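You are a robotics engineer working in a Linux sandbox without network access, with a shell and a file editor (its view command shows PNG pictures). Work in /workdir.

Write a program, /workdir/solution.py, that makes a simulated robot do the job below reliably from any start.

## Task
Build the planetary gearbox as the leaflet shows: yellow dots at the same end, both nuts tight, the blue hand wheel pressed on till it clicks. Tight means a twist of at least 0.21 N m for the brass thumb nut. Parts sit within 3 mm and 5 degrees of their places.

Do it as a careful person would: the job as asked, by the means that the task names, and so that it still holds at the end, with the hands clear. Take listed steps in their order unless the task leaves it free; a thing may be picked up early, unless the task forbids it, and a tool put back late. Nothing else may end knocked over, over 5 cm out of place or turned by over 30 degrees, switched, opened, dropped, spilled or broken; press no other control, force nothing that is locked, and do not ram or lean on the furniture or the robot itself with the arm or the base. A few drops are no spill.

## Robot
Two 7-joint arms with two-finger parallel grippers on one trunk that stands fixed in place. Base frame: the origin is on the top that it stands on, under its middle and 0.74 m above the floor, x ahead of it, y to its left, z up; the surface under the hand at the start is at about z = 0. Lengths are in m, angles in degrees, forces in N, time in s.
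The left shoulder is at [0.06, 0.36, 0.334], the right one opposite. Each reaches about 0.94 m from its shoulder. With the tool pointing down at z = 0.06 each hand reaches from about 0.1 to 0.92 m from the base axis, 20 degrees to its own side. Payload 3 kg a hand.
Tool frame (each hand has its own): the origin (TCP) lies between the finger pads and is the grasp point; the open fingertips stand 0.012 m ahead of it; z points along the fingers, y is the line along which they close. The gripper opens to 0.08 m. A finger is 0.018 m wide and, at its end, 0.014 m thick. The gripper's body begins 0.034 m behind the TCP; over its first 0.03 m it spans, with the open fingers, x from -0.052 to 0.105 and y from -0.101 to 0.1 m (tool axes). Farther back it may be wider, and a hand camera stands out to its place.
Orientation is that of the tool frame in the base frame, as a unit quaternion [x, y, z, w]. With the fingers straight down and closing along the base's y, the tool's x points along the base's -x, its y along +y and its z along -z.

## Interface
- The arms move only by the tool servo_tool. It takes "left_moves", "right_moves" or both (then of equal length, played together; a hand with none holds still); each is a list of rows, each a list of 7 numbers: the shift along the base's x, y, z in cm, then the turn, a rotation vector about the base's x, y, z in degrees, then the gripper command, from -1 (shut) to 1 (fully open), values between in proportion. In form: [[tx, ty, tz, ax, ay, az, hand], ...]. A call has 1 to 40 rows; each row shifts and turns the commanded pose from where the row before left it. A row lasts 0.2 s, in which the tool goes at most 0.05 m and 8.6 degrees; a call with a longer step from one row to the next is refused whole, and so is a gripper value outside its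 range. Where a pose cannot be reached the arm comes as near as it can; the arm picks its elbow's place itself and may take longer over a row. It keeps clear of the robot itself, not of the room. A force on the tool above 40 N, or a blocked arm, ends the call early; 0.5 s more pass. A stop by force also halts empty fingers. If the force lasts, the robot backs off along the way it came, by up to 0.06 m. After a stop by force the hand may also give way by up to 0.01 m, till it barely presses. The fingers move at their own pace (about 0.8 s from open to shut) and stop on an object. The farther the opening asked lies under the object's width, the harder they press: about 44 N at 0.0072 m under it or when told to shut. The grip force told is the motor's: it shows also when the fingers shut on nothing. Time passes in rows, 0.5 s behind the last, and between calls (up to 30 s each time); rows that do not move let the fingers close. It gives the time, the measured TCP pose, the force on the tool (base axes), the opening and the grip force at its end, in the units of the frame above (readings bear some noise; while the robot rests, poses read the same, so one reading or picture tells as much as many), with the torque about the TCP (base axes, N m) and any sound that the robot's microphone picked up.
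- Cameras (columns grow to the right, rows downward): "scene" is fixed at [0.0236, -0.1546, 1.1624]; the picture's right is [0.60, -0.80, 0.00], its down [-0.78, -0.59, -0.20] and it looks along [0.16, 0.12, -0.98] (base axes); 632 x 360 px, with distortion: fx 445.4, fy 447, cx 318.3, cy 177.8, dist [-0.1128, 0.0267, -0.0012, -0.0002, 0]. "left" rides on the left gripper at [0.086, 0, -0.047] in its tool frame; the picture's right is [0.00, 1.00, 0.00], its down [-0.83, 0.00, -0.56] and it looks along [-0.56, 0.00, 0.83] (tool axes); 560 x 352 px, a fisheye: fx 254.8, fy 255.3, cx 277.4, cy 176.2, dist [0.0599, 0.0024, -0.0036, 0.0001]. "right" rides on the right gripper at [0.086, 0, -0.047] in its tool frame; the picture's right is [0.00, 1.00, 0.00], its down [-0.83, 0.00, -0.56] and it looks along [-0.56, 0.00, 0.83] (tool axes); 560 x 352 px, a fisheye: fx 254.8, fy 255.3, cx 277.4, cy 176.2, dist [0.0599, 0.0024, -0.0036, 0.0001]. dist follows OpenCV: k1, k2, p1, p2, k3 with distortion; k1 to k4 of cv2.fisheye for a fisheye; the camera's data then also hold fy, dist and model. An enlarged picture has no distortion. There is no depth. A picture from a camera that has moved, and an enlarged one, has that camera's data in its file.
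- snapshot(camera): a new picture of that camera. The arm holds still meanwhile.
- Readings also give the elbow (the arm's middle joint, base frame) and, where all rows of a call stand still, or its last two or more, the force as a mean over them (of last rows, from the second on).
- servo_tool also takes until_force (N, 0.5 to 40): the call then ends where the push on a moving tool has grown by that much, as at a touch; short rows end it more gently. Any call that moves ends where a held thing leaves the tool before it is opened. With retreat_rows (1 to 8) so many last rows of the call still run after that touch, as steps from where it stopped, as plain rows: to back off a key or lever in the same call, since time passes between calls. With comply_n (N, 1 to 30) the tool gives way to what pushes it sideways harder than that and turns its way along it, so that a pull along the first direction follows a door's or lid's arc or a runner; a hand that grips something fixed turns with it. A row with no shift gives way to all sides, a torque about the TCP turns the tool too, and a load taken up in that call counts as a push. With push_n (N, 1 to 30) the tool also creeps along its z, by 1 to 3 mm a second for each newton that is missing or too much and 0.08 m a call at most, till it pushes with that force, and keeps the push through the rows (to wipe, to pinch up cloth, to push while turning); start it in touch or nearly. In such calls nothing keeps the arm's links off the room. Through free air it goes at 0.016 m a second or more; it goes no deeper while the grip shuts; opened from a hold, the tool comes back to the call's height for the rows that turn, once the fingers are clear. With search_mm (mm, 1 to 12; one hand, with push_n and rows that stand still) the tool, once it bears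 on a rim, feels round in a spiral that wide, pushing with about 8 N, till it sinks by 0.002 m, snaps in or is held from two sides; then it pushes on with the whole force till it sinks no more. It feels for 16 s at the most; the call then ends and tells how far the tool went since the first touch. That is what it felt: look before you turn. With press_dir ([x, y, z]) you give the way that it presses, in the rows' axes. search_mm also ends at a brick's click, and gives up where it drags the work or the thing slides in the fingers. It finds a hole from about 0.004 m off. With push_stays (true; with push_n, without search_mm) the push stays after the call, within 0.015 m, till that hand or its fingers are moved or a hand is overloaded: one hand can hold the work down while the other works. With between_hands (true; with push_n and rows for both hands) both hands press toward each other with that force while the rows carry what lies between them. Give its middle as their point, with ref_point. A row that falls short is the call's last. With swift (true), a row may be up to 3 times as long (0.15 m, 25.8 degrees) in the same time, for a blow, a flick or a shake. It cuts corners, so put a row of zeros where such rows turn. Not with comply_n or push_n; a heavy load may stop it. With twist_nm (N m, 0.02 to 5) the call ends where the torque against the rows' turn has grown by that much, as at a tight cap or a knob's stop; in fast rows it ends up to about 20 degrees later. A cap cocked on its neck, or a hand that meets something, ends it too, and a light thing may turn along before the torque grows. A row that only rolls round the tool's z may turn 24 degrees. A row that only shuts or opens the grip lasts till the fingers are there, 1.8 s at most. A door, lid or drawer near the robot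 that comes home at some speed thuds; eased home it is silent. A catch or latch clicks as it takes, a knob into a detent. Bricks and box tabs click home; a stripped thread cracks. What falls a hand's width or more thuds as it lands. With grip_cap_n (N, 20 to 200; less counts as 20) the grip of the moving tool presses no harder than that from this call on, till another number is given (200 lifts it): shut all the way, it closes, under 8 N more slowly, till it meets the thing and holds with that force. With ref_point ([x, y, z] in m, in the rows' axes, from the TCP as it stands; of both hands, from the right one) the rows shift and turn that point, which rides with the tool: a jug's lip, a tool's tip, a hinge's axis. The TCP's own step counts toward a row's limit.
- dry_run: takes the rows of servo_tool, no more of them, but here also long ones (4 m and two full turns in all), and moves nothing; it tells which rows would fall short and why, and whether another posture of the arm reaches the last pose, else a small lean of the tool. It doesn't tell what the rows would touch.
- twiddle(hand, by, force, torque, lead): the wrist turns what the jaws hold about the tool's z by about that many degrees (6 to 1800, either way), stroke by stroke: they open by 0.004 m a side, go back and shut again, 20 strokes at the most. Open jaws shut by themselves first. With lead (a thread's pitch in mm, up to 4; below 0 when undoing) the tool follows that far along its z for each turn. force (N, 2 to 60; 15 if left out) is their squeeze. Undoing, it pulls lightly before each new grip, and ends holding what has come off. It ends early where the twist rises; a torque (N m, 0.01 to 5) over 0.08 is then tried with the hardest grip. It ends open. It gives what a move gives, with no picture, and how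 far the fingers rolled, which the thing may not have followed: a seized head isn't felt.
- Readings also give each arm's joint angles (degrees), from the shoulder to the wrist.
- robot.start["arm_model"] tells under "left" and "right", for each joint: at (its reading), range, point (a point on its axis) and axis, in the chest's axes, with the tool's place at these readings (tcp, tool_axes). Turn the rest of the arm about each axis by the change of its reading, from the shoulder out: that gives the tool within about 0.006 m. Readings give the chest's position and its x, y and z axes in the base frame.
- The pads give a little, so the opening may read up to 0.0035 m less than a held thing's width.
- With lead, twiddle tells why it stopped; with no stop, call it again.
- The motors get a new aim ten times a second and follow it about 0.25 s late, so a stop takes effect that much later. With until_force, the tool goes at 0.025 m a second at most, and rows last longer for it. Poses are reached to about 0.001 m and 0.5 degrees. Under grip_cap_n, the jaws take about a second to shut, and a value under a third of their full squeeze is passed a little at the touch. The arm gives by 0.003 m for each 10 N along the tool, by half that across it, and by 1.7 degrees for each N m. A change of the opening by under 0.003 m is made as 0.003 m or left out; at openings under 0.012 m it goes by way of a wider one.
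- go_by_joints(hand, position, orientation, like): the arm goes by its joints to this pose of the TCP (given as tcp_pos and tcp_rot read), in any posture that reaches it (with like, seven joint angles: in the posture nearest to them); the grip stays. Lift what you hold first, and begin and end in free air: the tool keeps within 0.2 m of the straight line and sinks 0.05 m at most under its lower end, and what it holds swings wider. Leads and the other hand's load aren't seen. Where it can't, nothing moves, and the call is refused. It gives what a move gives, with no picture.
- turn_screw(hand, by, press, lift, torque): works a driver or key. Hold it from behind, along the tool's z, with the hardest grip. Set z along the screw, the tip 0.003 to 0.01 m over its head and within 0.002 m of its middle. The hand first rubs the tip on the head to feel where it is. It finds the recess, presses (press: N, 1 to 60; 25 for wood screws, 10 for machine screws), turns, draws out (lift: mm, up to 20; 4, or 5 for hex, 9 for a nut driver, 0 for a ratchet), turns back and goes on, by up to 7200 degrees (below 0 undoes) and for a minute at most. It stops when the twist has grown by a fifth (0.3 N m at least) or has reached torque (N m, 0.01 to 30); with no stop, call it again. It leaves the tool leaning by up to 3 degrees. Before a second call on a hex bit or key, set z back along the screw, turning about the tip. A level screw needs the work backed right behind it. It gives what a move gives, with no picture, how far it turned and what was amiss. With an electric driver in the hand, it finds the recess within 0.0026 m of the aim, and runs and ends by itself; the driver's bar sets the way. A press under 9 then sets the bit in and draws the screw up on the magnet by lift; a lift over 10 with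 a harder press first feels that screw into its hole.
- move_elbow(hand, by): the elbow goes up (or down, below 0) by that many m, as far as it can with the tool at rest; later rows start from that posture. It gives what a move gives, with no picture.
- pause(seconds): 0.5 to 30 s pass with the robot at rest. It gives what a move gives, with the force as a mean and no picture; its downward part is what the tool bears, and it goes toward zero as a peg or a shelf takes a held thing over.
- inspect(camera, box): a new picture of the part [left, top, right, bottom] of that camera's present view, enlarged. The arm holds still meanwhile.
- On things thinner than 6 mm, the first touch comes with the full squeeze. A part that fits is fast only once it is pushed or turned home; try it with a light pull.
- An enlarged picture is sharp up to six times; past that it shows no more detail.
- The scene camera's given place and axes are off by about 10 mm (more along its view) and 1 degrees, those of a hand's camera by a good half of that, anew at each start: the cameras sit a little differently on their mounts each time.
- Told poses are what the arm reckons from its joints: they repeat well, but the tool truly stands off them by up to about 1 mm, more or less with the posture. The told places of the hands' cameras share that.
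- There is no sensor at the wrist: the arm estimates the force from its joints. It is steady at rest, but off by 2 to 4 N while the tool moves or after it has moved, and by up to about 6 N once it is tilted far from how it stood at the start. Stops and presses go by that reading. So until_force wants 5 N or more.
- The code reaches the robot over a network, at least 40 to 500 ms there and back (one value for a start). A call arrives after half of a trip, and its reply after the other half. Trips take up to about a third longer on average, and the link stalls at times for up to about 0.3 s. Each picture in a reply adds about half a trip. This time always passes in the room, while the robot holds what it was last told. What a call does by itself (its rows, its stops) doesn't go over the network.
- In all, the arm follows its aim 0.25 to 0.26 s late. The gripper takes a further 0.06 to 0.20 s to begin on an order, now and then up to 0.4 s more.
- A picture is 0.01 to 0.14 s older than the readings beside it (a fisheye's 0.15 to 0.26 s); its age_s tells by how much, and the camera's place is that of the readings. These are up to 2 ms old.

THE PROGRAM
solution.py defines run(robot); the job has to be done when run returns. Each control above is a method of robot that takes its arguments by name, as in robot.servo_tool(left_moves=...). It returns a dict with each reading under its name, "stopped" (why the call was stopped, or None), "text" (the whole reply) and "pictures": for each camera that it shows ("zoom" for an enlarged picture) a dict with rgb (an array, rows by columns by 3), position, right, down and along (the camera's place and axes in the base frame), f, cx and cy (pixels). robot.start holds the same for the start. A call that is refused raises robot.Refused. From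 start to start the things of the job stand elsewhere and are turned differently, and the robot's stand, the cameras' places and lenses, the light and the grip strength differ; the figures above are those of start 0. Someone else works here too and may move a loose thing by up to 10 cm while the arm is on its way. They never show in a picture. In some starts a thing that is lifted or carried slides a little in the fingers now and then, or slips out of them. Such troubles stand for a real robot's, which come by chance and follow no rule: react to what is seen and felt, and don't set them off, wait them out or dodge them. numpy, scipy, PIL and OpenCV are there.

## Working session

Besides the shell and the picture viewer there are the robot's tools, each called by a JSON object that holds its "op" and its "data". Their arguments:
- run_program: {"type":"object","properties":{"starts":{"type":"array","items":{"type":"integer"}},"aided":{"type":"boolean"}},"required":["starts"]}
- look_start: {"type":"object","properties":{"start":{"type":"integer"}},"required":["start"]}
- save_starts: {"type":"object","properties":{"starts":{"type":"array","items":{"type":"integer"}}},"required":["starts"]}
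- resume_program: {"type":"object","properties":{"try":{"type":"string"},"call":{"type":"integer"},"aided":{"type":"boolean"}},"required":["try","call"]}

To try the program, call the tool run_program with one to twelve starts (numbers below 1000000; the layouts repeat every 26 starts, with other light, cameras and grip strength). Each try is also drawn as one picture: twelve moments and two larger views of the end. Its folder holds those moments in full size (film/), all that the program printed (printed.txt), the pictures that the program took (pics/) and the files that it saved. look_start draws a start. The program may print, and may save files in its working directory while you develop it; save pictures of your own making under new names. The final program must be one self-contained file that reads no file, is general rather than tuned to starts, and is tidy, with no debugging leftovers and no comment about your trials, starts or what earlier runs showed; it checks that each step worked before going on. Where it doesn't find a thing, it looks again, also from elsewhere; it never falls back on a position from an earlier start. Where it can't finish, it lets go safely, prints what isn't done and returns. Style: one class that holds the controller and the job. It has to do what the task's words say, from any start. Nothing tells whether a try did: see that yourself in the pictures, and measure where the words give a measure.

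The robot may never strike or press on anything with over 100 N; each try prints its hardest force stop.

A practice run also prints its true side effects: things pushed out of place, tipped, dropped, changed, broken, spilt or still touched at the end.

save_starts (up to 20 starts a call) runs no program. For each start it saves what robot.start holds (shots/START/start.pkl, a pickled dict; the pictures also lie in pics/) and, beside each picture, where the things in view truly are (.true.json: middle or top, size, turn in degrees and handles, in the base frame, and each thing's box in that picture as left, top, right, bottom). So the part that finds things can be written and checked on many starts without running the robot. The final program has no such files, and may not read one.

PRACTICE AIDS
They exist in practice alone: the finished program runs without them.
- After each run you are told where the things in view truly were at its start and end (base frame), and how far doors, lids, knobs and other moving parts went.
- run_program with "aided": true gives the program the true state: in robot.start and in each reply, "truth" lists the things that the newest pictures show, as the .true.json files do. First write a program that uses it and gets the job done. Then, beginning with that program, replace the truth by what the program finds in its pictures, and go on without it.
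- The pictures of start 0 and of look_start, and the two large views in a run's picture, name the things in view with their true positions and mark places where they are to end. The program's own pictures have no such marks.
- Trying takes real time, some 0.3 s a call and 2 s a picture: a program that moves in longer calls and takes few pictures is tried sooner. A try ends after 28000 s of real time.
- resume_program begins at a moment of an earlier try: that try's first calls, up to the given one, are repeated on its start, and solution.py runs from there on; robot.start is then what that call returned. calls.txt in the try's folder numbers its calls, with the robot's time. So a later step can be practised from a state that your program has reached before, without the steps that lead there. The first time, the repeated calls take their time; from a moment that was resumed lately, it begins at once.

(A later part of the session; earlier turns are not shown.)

```bash
cd /workdir; cat src/f_handle.py
```

```text
    # ------------------------------------------------------------ taking and setting down

    def set_opening(self, hand, opening):
        self.arms[hand].opening = opening
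        self.servo(hand, self.still(hand, 1))

    def grips_part(self, hand, kind):
        return -3.6 * MM < self.now[hand + '_width'] - PARTS[kind].grip[0] * MM < 1 * MM

    def rise(self, hand, height):
        """Takes the tool straight up to a height."""
        arm = self.arms[hand]
        return self.move(hand, raised(arm.aim, max(height - arm.aim[2, 3], 0.0)), 0.1, rest=1)

    def push(self, hand, force, seconds, rows=(), **options):
        """Pushes straight down, giving way sideways."""
        rows = list(rows) or self.still(hand, int(np.clip(seconds / 0.2, 2, 35)))
        if not self.servo(hand, rows, push_n=force, press_dir=[0, 0, -1], **(options or {'comply_n': 5})):
            self.arms[hand].aim = raised(self.tool(hand), -GIVE * max(self.now[hand + '_force'][2], 0.0))

    def let_go(self, hand, opening, height):
        """Eases any push, opens the fingers and takes them straight up to a height."""
        arm, tool = self.arms[hand], self.tool(hand)
        eased = raised(arm.aim, max(tool[2, 3] - arm.aim[2, 3], 0.0))
        rows = self.rows(hand, eased) + self.still(hand, 1)
        arm.load, arm.opening = None, opening
        self.servo(hand, rows + self.still(hand, 2))
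        self.rise(hand, height)
        arm.aim = self.tool(hand)

    def look_closely(self, hand, part):
        """Measures a loose part from the hand over it, and tells whether it is there."""
        size = PARTS[part.kind]
        view = self.look(hand, part.pose[:3, 3] + [0, 0, size.height / 2], size.radius + 0.025)
        yaws = np.zeros(1) if self.is_round(part.kind) else np.arange(-8, 9, 2.0)
        blockers = [self.columns(without=part)]
        pose = self.search(view, part.kind, part.pose @ upright([0, 0, 0], yaws), 0.015, 0.6 * MM, blockers)
        fit = self.refine(view, part.kind, pose, (0.005, 0.005, 0.0003, 0.2, 0.2, 4 if len(yaws) > 1 else 0.01), blockers=blockers)
        self.note('close', part.kind, (fit.pose - part.pose)[:3, 3] * 1000, fit.support)
        if fit.support > 0.4:
            part.pose = on_table(fit.pose)
        return fit.support > 0.4

    def pick(self, plan):
        """Takes a part up from the table, if it is there and the hand gets at it."""
        hand, part, arm = plan.hand, plan.part, self.arms[plan.hand]
        opening = self.wide_opening(part.kind)
        self.park(self.other(hand))
        if not self.travel(hand, plan.joints):
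            return
        self.set_opening(hand, opening)
        if not self.look_closely(hand, part):
            self.forget(part)
            self.last_seen = [part.pose[:3, 3]]
            return
        tool = part.pose @ plan.grip
        if min(self.hand_gap(hand, tool[None], opening, self.columns(without=part))) < 0.5 * MM or not self.can_reach(hand, tool):
            return
        stopped = self.move(hand, raised(tool, 0.03), 0.1) or self.move(hand, tool, 0.025, until_force=9)
        self.note('at grip', (self.tool(hand) - tool)[:3, 3] * 1000, stopped)
        if length((self.tool(hand) - tool)[:3, 3]) > 2 * MM:
            self.refused.append((hand, plan.joints))
            self.rise(hand, tool[2, 3] + OVER_TABLE)
            return
        self.set_opening(hand, 0.0)
        self.note('gripped', self.now[hand + '_width'] * 1000, self.now[hand + '_grasp_force'], self.now[hand + '_force'])
        if not self.grips_part(hand, part.kind):
            self.let_go(hand, opening, tool[2, 3] + OVER_TABLE)
            return
        held = inverse(self.tool(hand)) @ part.pose
        held[1, 3] = 0
        arm.load = SimpleNamespace(kind=part.kind, pose=held, detour=plan.detour, slid=False,
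                                   source=SimpleNamespace(joints=plan.joints, tool=tool, part=part))
        self.forget(part)
        self.rise(hand, tool[2, 3] + OVER_TABLE)

    def still_holds(self, hand):
        """Whether the part is still in the fingers; if not, the hand opens."""
        arm = self.arms[hand]
        if self.grips_part(hand, arm.load.kind):
            return True
        self.note('LOST', self.now[hand + '_width'])
        self.last_seen = list(np.linspace(self.tool(hand)[:3, 3] * [1, 1, 0], arm.load.source.part.pose[:3, 3], 3))
        self.let_go(hand, self.wide_opening(arm.load.kind), 0.14)
        return False

    def measure_load(self, hand):
        """Measures how the part sits in the fingers, and tells whether it is still where it was gripped."""
        load = self.arms[hand].load
        held, size = self.tool(hand) @ load.pose, PARTS[load.kind]
        view = self.look(hand, held[:3, 3] + [0, 0, size.height / 2], size.radius + 0.012)
        yaws = np.zeros(1) if self.is_round(load.kind) else np.arange(-12, 13.0)
        fits = []
        for drop in (0, 3 * MM, 6 * MM):
            guess = raised(held, -drop)
            pose = self.search(view, load.kind, guess @ upright([0, 0, 0], yaws), 0.004, 0.4 * MM)
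            spread = (0.002, 0.002, 0.001 if drop else 0.0005, 1, 1, 5 if len(yaws) > 1 else 0.01)
            fits.append(self.refine(view, load.kind, pose, spread, prior=guess))
            self.note('in hand', drop * 1000, difference(held, fits[-1].pose) * [1000, 1000, 1000, 57, 57, 57], fits[-1].support)
            firm = fits[0].support > 0.55 and length((fits[0].pose - held)[:3, 3]) < 2 * MM
            if firm:
                break
        load.pose = inverse(view.tool) @ max(fits, key=lambda fit: fit.support).pose
        return firm

    def set_down(self, hand, down):
        """Sets the held part on the table at a station."""
        load = self.arms[hand].load
        if not self.travel(hand, down.joints) or not self.still_holds(hand):
            return
        if not self.can_reach(hand, down.tool):
            return
        self.move(hand, raised(down.tool, 0.025), 0.1)
        self.move(hand, raised(down.tool, -0.003), 0.01, until_force=6)
        if self.still_holds(hand):
            self.loose.append(down.part)
            self.let_go(hand, self.wide_opening(load.kind), down.tool[2, 3] + OVER_TABLE)

    # ------------------------------------------------------------ building

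    def measure_base(self, hand):
        """Measures the base from the hand over it, and tells whether it is where it was."""
        load = self.arms[hand].load
        view = self.look(hand, self.base[:3, 3] + [0, 0, 0.012], 0.13)
        blockers = [self.columns_of(kind, self.base @ seat) for kind, seat in self.fitted]
        if load:
            blockers.append(self.columns_of(load.kind, view.tool @ load.pose))
        fit = self.refine(view, 'base', self.base, (0.002, 0.002, 0.0005, 0.15, 0.15, 1), blockers=blockers, width=2.5 * MM)
        if fit.support < 0.75:
            pose = self.search(view, 'base', self.base @ upright([0, 0, 0], np.arange(-6, 7.0)), 0.015, 1 * MM, blockers)
            moved = self.refine(view, 'base', pose, (0.003, 0.003, 0.0005, 0.15, 0.15, 2), blockers=blockers, width=2 * MM)
            fit = moved if moved.support > fit.support + 0.1 else fit
        self.note('base', difference(self.base, fit.pose) * [1000, 1000, 1000, 57, 57, 57], fit.support)
        if fit.support > 0.5:
            self.base = on_table(fit.pose)
        return fit.support > 0.5

    def line_up(self, hand, step):
        """Brings the held part just over its place; gives its station there, or None."""
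        load = self.arms[hand].load
        if load.slid:
            load.slid = False
            return self.set_down(hand, load.source)
        stations = {} if load.detour else self.seat_stations(hand, step, self.holds(load))
        if not stations:
            down = self.resting_place(hand, step)
            if down is None:
                raise Stuck(f'there is no way to take the {load.kind} to its place')
            self.set_down(hand, down)
            return None
        station = min(stations.values(), key=lambda station: station.cost)
        self.note('station', station.cost, station.stop * 1000, station.joints.round())
        load.pose = inverse(station.tool) @ self.base @ step.seat
        if not self.travel(hand, station.joints) or self.servo(hand, self.still(hand, 1)) or not self.still_holds(hand):
            return None
        before = self.base
        if not self.measure_load(hand) and self.regrips < 3:
            self.regrips += 1
            load.pose, load.slid = inverse(load.source.tool) @ load.source.part.pose, True
            return None
        if not self.measure_base(hand):
            self.find_base([self.base[:3, 3]])
            return None
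        station.tool = self.base @ step.seat @ inverse(load.pose)
        if apart(before, self.base) > 3 * MM or not self.can_reach(hand, raised(station.tool, station.stop)):
            return None
        self.move(hand, raised(station.tool, step.entry + 0.004), 0.08, rest=2)
        return station

    def height_over(self, hand, station):
        return (self.tool(hand) - station.tool)[2, 3]

    def report(self, hand, station, name):
        self.note(name, np.r_[(self.tool(hand) - station.tool)[:3, 3] * 1000, difference(station.tool, self.tool(hand))[3:] * 57.3],
                  self.now[hand + '_force'], self.now[hand + '_wrist_torque'], self.now[hand + '_width'] * 1000)

    def sink(self, hand, step, station, end):
        """Pushes a part down till it is under a height over its seat, or sinks no more."""
        before = np.inf
        while end < self.height_over(hand, station) < before - 1.5 * MM and self.grips_part(hand, step.kind):
            before = self.height_over(hand, station)
            if station.stop and before < step.entry - 4 * MM:
                self.move(hand, raised(self.tool(hand), station.stop - before), 0.015, until_force=15, comply_n=5)
                self.arms[hand].aim = self.tool(hand)
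            else:
                self.push(hand, 6, 1.2 if station.stop else (before - end) / 0.01 + 1.0)
            self.report(hand, station, 'down')

    def lower(self, hand, step, station):
        """Lets a part down over its pin or posts, and tells whether it went as far as it goes freely.

        Where teeth meet teeth, the part is lifted off them and turned by a share of a tooth.
        """
        end = station.stop + FREE_END.get(step.kind, 1.3 * MM)
        shares = [0.35, -0.35, 0.18, -0.18, 0.5, -0.5, 0]
        for attempt in range(6):
            self.sink(hand, step, station, end)
            height = self.height_over(hand, station)
            if height <= end or not self.grips_part(hand, step.kind):
                return self.grips_part(hand, step.kind)
            if height < step.entry - 4 * MM:
                poses = swung(frame(self.tool(hand)[:3, 3], station.tool[:3, :3]), np.array(shares) * TOOTH.get(step.kind, 0))
                free = np.minimum(*self.hand_gap(hand, poses, PARTS[step.kind].grip[0] * MM, self.columns())) > 1 * MM
                k = np.argmax(free) if free.any() else -1
                self.move(hand, raised(self.tool(hand), 3 * MM), rest=1)
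                self.move(hand, raised(poses[k], 3 * MM), rest=1)
                shares.append(shares.pop(k))
                self.note('turned', shares[-1])
            elif attempt == 0:
                self.push(hand, 8, 1, search_mm=3)
                self.report(hand, station, 'searched')
            else:
                break
        return False

    def swing(self, hand):
        """The least and the greatest turn about the upright that the hand round a nut has room for."""
        ends, roll = [], self.arms[hand].limits[6]
        for way in (-1, 1):
            angles, joints, end = way * np.arange(4, 250, 4), self.joints(hand), 0
            poses = swung(self.link_poses(hand, joints)[0, 7], angles, self.arms[hand].pivot)
            gaps = np.minimum(*self.hand_gap(hand, poses, self.slack_opening('thumb nut'), self.columns()))
            for angle, pose, gap in zip(angles, poses, gaps):
                joints = self.follow(hand, joints, pose)
                if (gap < 2 * MM or self.limit_room(hand, joints) < 1 or not roll[0] + 15 < joints[6] < roll[1] - 15
                        or self.agility(hand, joints)[0] < 0.035 or self.arm_gap(hand, joints)[0] < 0.006):
                    break
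                end = angle
            ends.append(end)
        spare = max(ends[1] - ends[0] - 264, 0) / 2
        return ends[0] + spare, ends[1] - spare

    def turning(self, hand, pose, angle):
        """Rows that turn the tool from a pose round a nut; those of a plain roll may be long."""
        arm, rolls = self.arms[hand], pose[2, 2] < -0.999
        count = max(int(np.ceil(abs(angle) / (23.9 if rolls else 8))), 1)
        axis = -pose[:3, 2] if rolls else np.array([0, 0, 1.0])
        shifts = np.diff(swung(pose, np.linspace(0, angle, count + 1), arm.pivot)[:, :3, 3], axis=0) * (not rolls)
        return [[*(100 * shift).tolist(), *(axis * angle / count).tolist(), arm.opening / 0.04 - 1] for shift in shifts]

    def twist(self, hand, angle):
        """The twist against screwing in that the wrist reads at rest, after a small turn."""
        self.servo(hand, self.turning(hand, self.arms[hand].aim, angle) + self.still(hand, 2))
        return self.now[hand + '_wrist_torque'][2]

    def tighten(self, hand, room):
        """Grips a nut and turns it on in small steps, and tells whether it is tight.

        The wrist's reading drifts, so where it has risen the twist is measured as what goes when the fingers open.
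        """
        self.set_opening(hand, 0.0)
        step = min(5.0, room / 4)
        readings, twists, widths = [self.twist(hand, 0)], [], []
        for turned in np.arange(step, min(room, 120), step):
            readings.append(self.twist(hand, -step))
            widths.append(self.now[hand + '_width'] * 1000)
            if readings[-1] - min(readings) > 0.16:
                self.arms[hand].opening = self.slack_opening('thumb nut')
                twists.append(readings[-1] - self.twist(hand, 0))
                self.note('  released', turned, readings[-1], twists[-1])
                self.set_opening(hand, 0.0)
            if np.sum(np.array(twists) > TIGHT) > 1:
                for _ in range(int(min(room - turned, 30) / step)):
                    readings.append(self.twist(hand, -step))
                    widths.append(self.now[hand + '_width'] * 1000)
                self.note('twists OK', np.array(twists), np.array(readings), np.array(widths))
                return self.grips_part(hand, 'thumb nut')
            if turned > 32 and max(twists, default=0) < TIGHT / 2:
                break
        self.note('twists', np.array(twists), np.array(readings), np.array(widths))
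        return False

    def screw_down(self, hand, station):
        """Runs a nut down its thread stroke by stroke, and tells whether it ends tight."""
        arm, (low, high) = self.arms[hand], self.swing(hand)
        start, turned, resists = frame(self.tool(hand)[:3, 3], station.tool[:3, :3]), 0.0, False
        needed = 360 * np.clip(self.height_over(hand, station), 0, THREAD) / PITCH
        self.note('swing', low, high, needed)

        def angle():
            return (yaw_of(self.tool(hand)) - yaw_of(start) - (low + high) / 2 + 180) % 360 - 180 + (low + high) / 2

        while turned < needed + 900 and high - low > 10 and self.grips_part(hand, 'thumb nut'):
            if angle() > low + 8:
                resists = self.servo(hand, self.turning(hand, arm.aim, low - angle()), twist_nm=0.25)
            turned += (high if turned else 0.0) - angle() + 1e-6
            if resists or turned < 300: self.report(hand, station, f'stroke {turned:.0f} {self.joints(hand).round()}')
            lower = raised(swung(start, angle(), arm.pivot), -min(turned / 360 * PITCH, start[2, 3] - station.tool[2, 3]))
            arm.opening = self.slack_opening('thumb nut')
            rows = self.still(hand, 1) + self.rows(hand, lower) + self.turning(hand, lower, high - angle())
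            if resists or turned > needed:
                self.servo(hand, rows)
                if self.tighten(hand, high - low):
                    return True
            else:
                rows += self.still(hand, 1)
                arm.opening = 0.0
                self.servo(hand, rows + self.still(hand, 1))
        return False

    def fasten(self, step):
        """Screws down a nut that sits on its post, till it is felt to be tight and seen to be home."""
        self.refused, height = [], THREAD
        for attempt in range(8):
            station = self.screwing_station(step)
            hand = station.hand
            self.note('screwing', hand, station.cost, station.joints.round())
            self.park(self.other(hand))
            if not self.travel(hand, station.joints):
                continue
            self.set_opening(hand, self.slack_opening(step.kind))
            if not self.measure_base(hand):
                self.find_base([self.base[:3, 3]])
                continue
            station.tool, self.arms[hand].pivot = self.base @ step.seat @ station.grip, inverse(station.grip)[:3, 3]
            if not self.can_reach(hand, station.tool):
                continue
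            self.take_again(hand, station, height)
            self.push(hand, 5, 0.6)
            self.report(hand, station, 'on nut')
            tight = self.screw_down(hand, station)
            self.let_go(hand, self.slack_opening(step.kind), station.tool[2, 3] - step.seat[2, 3] + OVER_POSTS)
            seen = self.seen_over_seat(hand, step)
            if tight and (seen is None or seen < 4 * MM):
                return
            height = max(seen or 0.0, 0.0)
        raise Stuck('a nut does not come tight')

    def press_on(self, hand):
        """Presses the wheel onto its shaft, and tells whether it clicked."""
        for force in (25, 30):
            self.push(hand, force, 1.6, comply_n=4)
            self.note('press', self.now[hand + '_force'], self.now.get('heard'))
            if any(sound in str(self.now.get('heard')) for sound in ('snap', 'click')):
                return True
        return False

    def seen_over_seat(self, hand, step):
        """How high over its seat a picture shows a part, or None where it shows none."""
        seat, size = self.base @ step.seat, PARTS[step.kind]
        view = self.look(hand, seat[:3, 3] + [0, 0, size.height / 2], size.radius + 0.03)
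        blockers = [self.columns_of('base', self.base)[:6], self.columns()[self.columns()[:, 3] > 0.005]]
        spread = (0.0005, 0.0005, 0.002, 1, 1, 0.01 if self.is_round(step.kind) else 1)
        fit = self.refine(view, step.kind, seat, spread, blockers=blockers)
        if fit.support < 0.65:
            for height in np.arange(3 * MM, step.entry, 3 * MM):
                higher = self.refine(view, step.kind, raised(seat, height), spread, blockers=blockers)
                fit = higher if higher.support > max(fit.support + 0.05, 0.6) else fit
        self.note('seated', difference(seat, fit.pose) * [1000, 1000, 1000, 57, 57, 57], fit.support)
        return (fit.pose - seat)[2, 3] if fit.support > 0.45 else None

    def place(self, hand, step):
        """Puts the held part in its seat, or a nut onto its thread, and tells whether that is done."""
        station = self.line_up(hand, step)
        if station is None:
            return False
        self.report(hand, station, 'above')
        clear = station.tool[2, 3] - step.seat[2, 3] + OVER_POSTS
        for attempt in range(4):
            home = self.lower(hand, step, station)
            height = self.height_over(hand, station)
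            if not home and (height > step.entry - 4 * MM or not self.grips_part(hand, step.kind)) and not attempt:
                self.rise(hand, clear)
                return False
            if home and step.kind == 'hand wheel':
                home = self.press_on(hand)
            self.let_go(hand, self.slack_opening(step.kind), clear)
            seen = self.seen_over_seat(hand, step)
            if home if seen is None else (seen < 4 * MM + THREAD * (step.kind == 'thumb nut')
                                          and (home or step.kind != 'hand wheel')):
                return True
            before = self.base
            self.measure_base(hand)
            station.tool = self.base @ inverse(before) @ station.tool
            self.take_again(hand, station, max(height if seen is None else seen, station.stop))
        raise Stuck(f'the {step.kind} does not go home')

    def take_again(self, hand, station, height):
        """Grips a part that hangs at some height over its seat, from over it."""
        self.move(hand, frame([*station.tool[:2, 3], self.tool(hand)[2, 3]], station.tool[:3, :3]))
        self.move(hand, raised(station.tool, height), 0.025, until_force=9)
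        self.set_opening(hand, 0.0)

    # ------------------------------------------------------------ the job

    def fetch(self, step):
        """Takes up a part for a step, looking for one first if need be."""
        for view in self.look_again(lambda: step.kind not in self.missing(), self.last_seen):
            self.take_stock(self.spot(view, self.map_table(view), self.missing()))
        parts = sorted((part for part in self.loose if part.kind == step.kind), key=lambda part: apart(part.pose, self.base))
        if not parts:
            raise Stuck(f'a {step.kind} was not found')
        self.known_seats = {}
        plan = self.plan(parts, step)
        for part in 3 * parts:
            if plan is None:
                self.look_round(part)
                plan = self.plan(parts, step)
        if plan is None:
            raise Stuck(f'no hand can get at a {step.kind}')
        self.note('PLAN', step.kind, plan.hand, plan.cost, plan.detour, plan.part.pose[:2, 3] * 1000, plan.joints.round())
        self.pick(plan)

    def make_room(self):
        """Moves the parts that the gearbox would hem in to a better place, while a hand still gets at them."""
        for part in [part for part in self.loose if not hasattr(part, 'free')]:
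            step = next(step for step in STEPS[::-1] if step.kind == part.kind)
            if apart(part.pose, self.base) > 0.25 or not self.hemmed_in(part):
                part.free = True
                continue
            self.known_seats = {}
            plan = self.plan([part], step)
            self.note('HEMMED', part.kind, part.pose[:2, 3] * 1000, plan and plan.cost)
            if plan:
                self.pick(plan)
                for attempt in range(5):
                    if self.arms[plan.hand].load:
                        self.set_down(plan.hand, self.resting_place(plan.hand, step) or self.arms[plan.hand].load.source)
                if self.arms[plan.hand].load:
                    raise Stuck(f'a {part.kind} could not be set down')

    def build(self, step):
        self.refused = []
        self.make_room()
        self.refused, self.regrips = [], 0
        for attempt in range(24):
            hand = next((hand for hand in HANDS if self.arms[hand].load and self.still_holds(hand)), None)
            if hand is None:
                self.fetch(step)
            elif self.place(hand, step):
                if step.kind == 'thumb nut':
                    self.fasten(step)
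                self.fitted.append((step.kind, step.seat))
                return
        raise Stuck(f'the {step.kind} would not go on')

    def survey(self):
        """Finds the base, measures both cameras on it, and finds the parts."""
        self.look_over_table()
        self.find_base()
        for hand in HANDS[::-1]:
            self.calibrate(hand)
        self.find_parts()

    def withdraw(self):
        """Puts back what a hand still holds, and takes both hands clear."""
        for hand in HANDS:
            arm = self.arms[hand]
            self.refused = []
            if arm.load:
                self.rise(hand, OVER_POSTS + 0.03)
                self.set_down(hand, arm.load.source)
            if not arm.load and not arm.opening:
                self.let_go(hand, 0.08, self.tool(hand)[2, 3] + 0.05)
        for hand in HANDS:
            self.park(hand)

    def work(self):
        """Does the whole job, or tells what is left of it."""
        try:
            self.survey()
            for step in STEPS:
                self.build(step)
            print('The gearbox is built: both nuts are tight and the hand wheel has clicked.')
        except (Stuck, self.robot.Refused) as trouble:
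            left = ', '.join(step.kind for step in STEPS[len(self.fitted):])
            print(f'Stopped, because {trouble}. Not done: {left}.')
        self.withdraw()
```

```bash
cd /workdir; cat src/e_plan.py src/c_vision.py
```

```text
    # ------------------------------------------------------------ choosing grips

    @staticmethod
    def is_round(kind):
        return not PARTS[kind].mark[1][0]

    def grips(self, kind, lean):
        """Tool poses on a part's own axes; a leaning tool keeps its fingertips as high, and over the part's middle."""
        slant, yaws = np.radians(lean), np.arange(0, 360, 10.0)
        height = PARTS[kind].grip[1] + 12 * (np.cos(slant) - 1) + 9 * abs(np.sin(slant))
        ahead = max(15 * np.sin(slant) - 10 * np.cos(slant), 0.0)
        yaws = yaws if self.is_round(kind) else yaws[np.abs(np.sin(np.radians(yaws))) < 0.55]
        return pointing_down((ahead * heading(yaws) + [0, 0, height]) * MM, yaws, lean)

    @staticmethod
    def wide_opening(kind):
        return min(0.08, (PARTS[kind].grip[0] + 16) * MM)

    @staticmethod
    def slack_opening(kind):
        return (PARTS[kind].grip[0] + 6) * MM

    def stations(self, hand, tools, opening, columns, rise, slide=0.0):
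        """Of some tool poses, those that the arm can go down to from above, or to within slide."""
        stop, (parts, room) = np.zeros(len(tools)), self.hand_gap(hand, tools, opening, columns, PARKED)
        for height in np.arange(2 * MM, slide + MM, 2 * MM):
            blocked = parts < 2 * MM
            if blocked.any():
                stop[blocked] = height
                parts[blocked] = self.hand_gap(hand, raised(tools[blocked], height), opening, columns, PARKED)[0]
        room = np.minimum(room, self.hand_gap(hand, raised(tools, rise), opening, columns, PARKED)[1])
        found = {}
        for k in np.flatnonzero((parts > 1.2 * MM) & (room > 3 * MM)):
            best = self.posture(hand, [raised(tools[k], rise), raised(tools[k], stop[k])], PARKED)
            if best:
                tight = 2 * max(0, 1 - parts[k] / 0.012) ** 2 + 3 * max(0, 1 - room[k] / 0.025) ** 2
                found[k] = SimpleNamespace(cost=best[0] + tight + stop[k] / 0.02, joints=best[1], tool=tools[k], stop=stop[k])
        return found

    def table_stations(self, hand, part, grips):
        return self.stations(hand, part.pose @ grips, self.wide_opening(part.kind), self.columns(without=part), OVER_TABLE)

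    def seat_stations(self, hand, step, grips):
        return self.stations(hand, self.base @ step.seat @ grips, self.slack_opening(step.kind), self.columns(),
                             OVER_POSTS - step.seat[2, 3], step.slide)

    def screwing_station(self, step):
        """The hand and the station with most room to turn a nut, upright wherever that can be."""
        options = []
        for lean in LEANS:
            grips = self.grips(step.kind, lean)
            for hand in HANDS:
                found = self.seat_stations(hand, step, grips)
                for k, station in found.items():
                    room = sum(np.cumprod([(k + way * n) % len(grips) in found for n in range(1, 12)]).sum() for way in (1, -1))
                    station.hand, station.grip, station.room = hand, grips[k], room
                    options += [(station.cost + 80 / room + abs(lean) / 5, station)] if room >= 2 else []
            if min([cost for cost, _ in options] + [np.inf]) < 10 + abs(lean) / 5:
                break
        if not options:
            raise Stuck('no hand has room to turn a nut')
        return min(options, key=lambda option: option[0])[1]

    def seats(self, hand, step, lean):
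        """The stations at a step's seat for one hand and lean, kept till the next plan is made."""
        if (hand, lean) not in self.known_seats:
            self.known_seats[hand, lean] = self.seat_stations(hand, step, self.grips(step.kind, lean))
            for station in self.known_seats[hand, lean].values():
                station.cost += (lean / 15) ** 2
        return self.known_seats[hand, lean]

    def easiest_seat(self, step):
        """About the least that a station at a step's seat costs."""
        least = np.inf
        for lean in LEANS:
            for hand in HANDS:
                if least > 3 + (lean / 15) ** 2:
                    least = min([least] + [station.cost for station in self.seats(hand, step, lean).values()])
        return least

    def plan(self, parts, step):
        """The best way to take up one of some parts: for its seat, or to set it down in a better place first."""
        options, detour = [], max(self.easiest_seat(step), 3) + DETOUR
        for lean in LEANS:
            grips = self.grips(step.kind, lean)
            for part, hand in [(part, hand) for part in parts for hand in self.hands_for(part.pose[:3, 3])]:
                for k, pick in self.table_stations(hand, part, grips).items():
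                    onward = min([put.cost + length(pick.joints - put.joints) / 400
                                  for n, put in self.seats(hand, step, lean).items()
                                  if n == k or self.is_round(step.kind)] + [detour])
                    options.append(SimpleNamespace(cost=pick.cost + onward + abs(lean) / 30, part=part, hand=hand,
                                                   grip=grips[k], joints=pick.joints, detour=onward == detour))
                if min([option.cost for option in options] + [np.inf]) < detour - DETOUR + 1 + abs(lean) / 10:
                    return min(options, key=lambda option: option.cost)
        return min(options, key=lambda option: option.cost, default=None)

    def hemmed_in(self, part):
        """Whether no hand will get at a loose part once the steps before its own are done."""
        turn = max(k for k, step in enumerate(STEPS) if step.kind == part.kind)
        present = self.fitted, self.loose
        self.fitted = [(step.kind, step.seat) for step in STEPS[:turn]]
        self.loose = [other for other in self.loose if other.kind in [step.kind for step in STEPS[turn + 1:]]]
        free = any(self.table_stations(hand, part, self.grips(part.kind, lean))
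                   for lean in LEANS for hand in self.hands_for(part.pose[:3, 3]))
        self.fitted, self.loose = present
        return not free

    def holds(self, load):
        """The tool poses on the axes of a held part, for each way that the part may be turned."""
        return upright([0, 0, 0], np.arange(0, 360, 10.0 if self.is_round(load.kind) else 360.0)) @ inverse(load.pose)

    def resting_place(self, hand, step):
        """A station over free table for the held part, from where it can be taken to its seat, or None."""
        load, options, self.known_seats = self.arms[hand].load, [], {}
        size = PARTS[load.kind].radius
        places = lattice(np.arange(0.16, 0.45, 0.03), np.arange(-0.6, 0.3, 0.03), [0.02])
        free = np.minimum(self.column_gap(places[:, None] * [1, 1, 0], 0, self.columns()) - size,
                          self.robot_gap(hand, places[:, None], 0, PARKED) - size)
        unknown = ndimage.binary_opening(~self.bare & ~self.explained(0.018), iterations=3)
        open_table = MAP_CELL * ndimage.distance_transform_edt(~unknown)
        free = np.minimum(free, open_table[tuple(((places[:, :2] - MAP_CORNER) / MAP_CELL).astype(int).T)] - size)
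        handy = length(places[:, :2] - [0.36, -0.1]) - 8 * np.minimum(free, 0.04)
        handy[free < 0.012] = np.inf
        enough = max(self.easiest_seat(step), 3) + 4
        for attempt in range(14):
            if np.isinf(handy.min()) or min([cost for cost, _ in options] + [np.inf]) < enough:
                break
            place = places[handy.argmin()] * [1, 1, 0]
            handy[length(places - place) < 0.05] += 0.3
            for yaw in (0,) if self.is_round(load.kind) else (0, 90, 180, 270):
                part = SimpleNamespace(kind=load.kind, pose=upright(place, yaw))
                downs = self.table_stations(hand, part, self.holds(load))
                onward = self.plan([part], step) if downs else None
                if onward and not onward.detour:
                    down = min(downs.values(), key=lambda station: station.cost)
                    down.part = part
                    options.append((down.cost + onward.cost, down))
        return min(options, key=lambda option: option[0], default=(0, None))[1]
    # ------------------------------------------------------------ pictures

    @staticmethod
    def camera_axes(picture):
        return np.c_[picture['right'], picture['down'], picture['along']]

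    def pixels(self, hand, tool, points):
        """Where points lie in the whole (fisheye) picture of a hand's camera."""
        lens = self.arms[hand].lens
        seen = carry(inverse(tool @ self.arms[hand].mount), points)
        off = np.arctan2(length(seen[..., :2]), seen[..., 2])
        off = off * np.polyval([*lens['dist'][3::-1], 1], np.minimum(off, 1.4) ** 2)
        return off[..., None] * unit(seen[..., :2]) * [lens['f'], lens['fy']] + [lens['cx'], lens['cy']]

    def look(self, hand, centre, radius):
        """An enlarged picture of a ball of space."""
        arm, tool = self.arms[hand], self.tool(hand)
        size = np.array(arm.lens['rgb'].shape[1::-1])
        middle = self.pixels(hand, tool, np.array([centre]))[0]
        half = np.clip(arm.lens['f'] * np.arctan2(radius, length((tool @ arm.mount)[:3, 3] - centre)), 40, 150)
        middle = np.clip(middle, [half + 30, half], size - [half + 30, half])
        reply = self.robot.inspect(camera=hand, box=[int(v) for v in (*(middle - half), *(middle + half))])
        picture = reply['pictures']['zoom']
        tool = frame(self.tool(hand)[:3, 3], self.camera_axes(picture) @ CAMERA_TURN.T)
        return SimpleNamespace(hand=hand, tool=tool, rgb=picture['rgb'].astype(np.float32), f=picture['f'],
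                               centre=np.array([picture['cx'], picture['cy']]), opening=self.now[hand + '_width'],
                               joints={side: self.joints(side) for side in HANDS})

    def camera(self, view):
        return view.tool @ self.arms[view.hand].mount

    def project(self, view, points):
        seen = carry(inverse(self.camera(view)), points)
        return view.f * seen[..., :2] / np.maximum(seen[..., 2:], 0.01) + view.centre

    def on_level(self, view, pixel, z):
        """The point at height z that a pixel shows."""
        camera = self.camera(view)
        ray = camera[:3, :3] @ [*((pixel - view.centre) / view.f), 1]
        return camera[:3, 3] + ray * (z - camera[2, 3]) / min(ray[2], -0.05)

    def scale(self, view, point):
        """Pixels to the metre at a point."""
        return view.f / max(carry(inverse(self.camera(view)), point[None])[0, 2], 0.02)

    @staticmethod
    def sample(image, pixels, outside=0.0):
        pixels = pixels.astype(np.float32)
        return cv2.remap(image, pixels[..., 0], pixels[..., 1], cv2.INTER_LINEAR, borderValue=[outside] * 4)

    @staticmethod
    def slopes(image, blur):
        """Edge directions as doubled angles, of length one at a clear edge and zero on plain ground."""
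        smooth = cv2.GaussianBlur(image, (0, 0), blur)
        u, v = cv2.Sobel(smooth, -1, 1, 0), cv2.Sobel(smooth, -1, 0, 1)
        uu, vv, uv = (u * u).sum(2), (v * v).sum(2), (u * v).sum(2)
        floor = 8 * np.nanmedian((uu + vv)[::3, ::3]) + 20
        return np.nan_to_num(np.dstack([uu - vv, 2 * uv]) / (uu + vv + floor)[..., None])

    def from_above(self, view, z, corner, cell, cells):
        """The picture laid onto the level z, with x along its rows; NaN where it shows nothing."""
        grid = lattice(corner[0] + cell * np.arange(cells[0]), corner[1] + cell * np.arange(cells[1]), [z])
        middle = self.on_level(view, np.array(view.rgb.shape[1::-1]) / 2, z)
        smooth = cv2.GaussianBlur(view.rgb, (0, 0), max(0.4 * cell * self.scale(view, middle), 0.3))
        return self.sample(smooth, self.project(view, grid).reshape(*cells, 2), np.nan)

    # ------------------------------------------------------------ fitting shapes

    def visible_edges(self, view, kind, pose, blockers=()):
        """The edge samples of a part that this view can show."""
        edges, eye = PARTS[kind].edges, self.camera(view)[:3, 3]
        points = carry(pose, edges[:, :3])
        rays = eye - points
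        facing = (np.cross(edges[:, 3:6], [0, 0, 1]) @ pose[:3, :3].T * rays).sum(1)
        pixels = self.project(view, points)
        keep = ((edges[:, 6] * facing >= 0) & (pixels > 4).all(1)
                & (pixels < np.array(view.rgb.shape[1::-1]) - 5).all(1))
        tips = carry(view.tool, np.array([[0, s * (view.opening / 2 + y), z] for s in (-1, 1)
                                          for y, z in ((0.009, 0.003), (0.016, -0.015))]))
        fingers = np.c_[tips[:, :2], np.full(4, 0.0105), tips[:, 2] - 0.01, tips[:, 2] + 0.01]
        own = self.columns_of(kind, pose) + [0, 0, -0.0008, 0.0005, -0.0005]
        for x, y, radius, foot, top in np.concatenate([own[own[:, 4] > own[:, 3] + 0.012], fingers, *blockers]):
            enter, leave = [np.clip((z - points[:, 2]) / rays[:, 2], 0, 1) for z in (foot, top)]
            away = [x, y] - points[:, :2]
            nearest = np.clip((away * rays[:, :2]).sum(1) / (length(rays[:, :2]) ** 2 + 1e-12), enter, leave)
            keep &= (leave <= enter) | (length(away - nearest[:, None] * rays[:, :2]) > radius)
        return edges[keep]

    def outline(self, view, edges, pose):
        """Pixels and normals of edge samples."""
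        pixels = self.project(view, carry(pose, edges[:, :3]))
        along = unit(self.project(view, carry(pose, edges[:, :3] + 1e-4 * edges[:, 3:6])) - pixels)
        return pixels, along[:, ::-1] * [1, -1]

    def search(self, view, kind, guesses, reach, grain, blockers=()):
        """Slides each guess over the picture by up to reach, and gives the pose whose edges fit best."""
        middle = carry(guesses[0], PARTS[kind].edges[:, :3]).mean(0)
        scale = self.scale(view, middle)
        step = max(grain * scale, 1.0)
        slopes = self.slopes(view.rgb, step)
        shifts = lattice(*[step * np.arange(-int(reach * scale / step), int(reach * scale / step) + 1)] * 2)
        best, found = -1.0, guesses[0]
        for guess in guesses:
            edges = self.visible_edges(view, kind, guess, blockers)
            if len(edges) < 12:
                continue
            pixels, normals = self.outline(view, edges, guess)
            doubled = np.c_[normals[:, 0] ** 2 - normals[:, 1] ** 2, 2 * normals.prod(1)]
            scores = (self.sample(slopes, shifts[:, None] + pixels) * doubled).sum((1, 2)) / (len(edges) + 20)
            if scores.max() > best:
                middle = carry(guess, edges[:, :3]).mean(0)
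                target = self.on_level(view, self.project(view, middle[None])[0] + shifts[scores.argmax()], middle[2])
                best, found = scores.max(), shifted(guess, target - middle)
        return found

    def edge_offsets(self, view, pixels, normals, width):
        """How far along each normal the nearest clear edge lies, and how clear it is."""
        steps = np.arange(-width - 1.5, width + 1.6, 0.5)
        points = pixels[:, None] + steps[:, None] * normals[:, None]
        along = normals[:, None, ::-1] * [1, -1]
        profile = np.mean([self.sample(view.rgb, points + k * along) for k in (-3, -1.5, 0, 1.5, 3)], 0)
        slope, steps = length(profile[:, 3:] - profile[:, :-3]), (steps[3:] + steps[:-3]) / 2
        peaks = (slope[:, 1:-1] >= slope[:, :-2]) & (slope[:, 1:-1] > slope[:, 2:])
        best = (peaks * slope[:, 1:-1] * np.exp(-(steps[1:-1] / width) ** 2)).argmax(1)
        rows = np.arange(len(pixels))
        before, peak, after = (slope[rows, best + k] for k in range(3))
        offsets = steps[best + 1] + np.clip(0.25 * (before - after) / np.minimum(before - 2 * peak + after, -1e-6), -0.5, 0.5)
        noise = np.median(length(view.rgb[::4, 2::4][:, :-1] - view.rgb[::4, ::4][:, :-1])) * 0.45 + 0.5
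        return offsets, np.clip(peak / noise / 3 - 0.5, 0, 1) * peaks[rows, best]

    def refine(self, view, kind, pose, spread, prior=None, blockers=(), width=1.5 * MM):
        """Fits a pose to the picture's edges.

        spread tells how far (m and degrees, on the part's axes) it may lie from the prior.
        Gives the pose, the share of the edges that were found and the weight matrix of the fit.
        """
        prior = pose if prior is None else prior
        stiffness = np.diag(1 / np.r_[spread[:3], np.radians(spread[3:])] ** 2)
        fit = SimpleNamespace(kind=kind, pose=pose, support=0.0, weight=np.zeros((6, 6)))
        scale = self.scale(view, carry(pose, PARTS[kind].edges[:, :3]).mean(0))
        fine = max(1.5, 0.3 * MM * scale)
        for reach in np.geomspace(max(width * scale, fine), fine, 5):
            edges = self.visible_edges(view, kind, fit.pose, blockers)
            if len(edges) < 12:
                return fit
            pixels, normals = self.outline(view, edges, fit.pose)
            offsets, clear = self.edge_offsets(view, pixels, normals, reach)
            slopes = np.stack([((self.project(view, carry(nudged(fit.pose, step), edges[:, :3])) - pixels)
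                                * normals).sum(1) / 1e-5 for step in 1e-5 * np.eye(6)], 1)
            step, strayed = np.zeros(6), difference(prior, fit.pose)
            for _ in range(4):
                misses = (offsets - slopes @ step) / (reach / 2)
                weights = clear / (1 + misses ** 2) ** 2 / reach ** 2
                fit.weight = slopes.T @ (weights[:, None] * slopes)
                step = np.linalg.solve(fit.weight + stiffness, slopes.T @ (weights * offsets) - stiffness @ strayed)
            fit.pose = nudged(fit.pose, step)
            fit.support = np.mean(clear * (np.abs(misses) < 1.8))
        return fit
```

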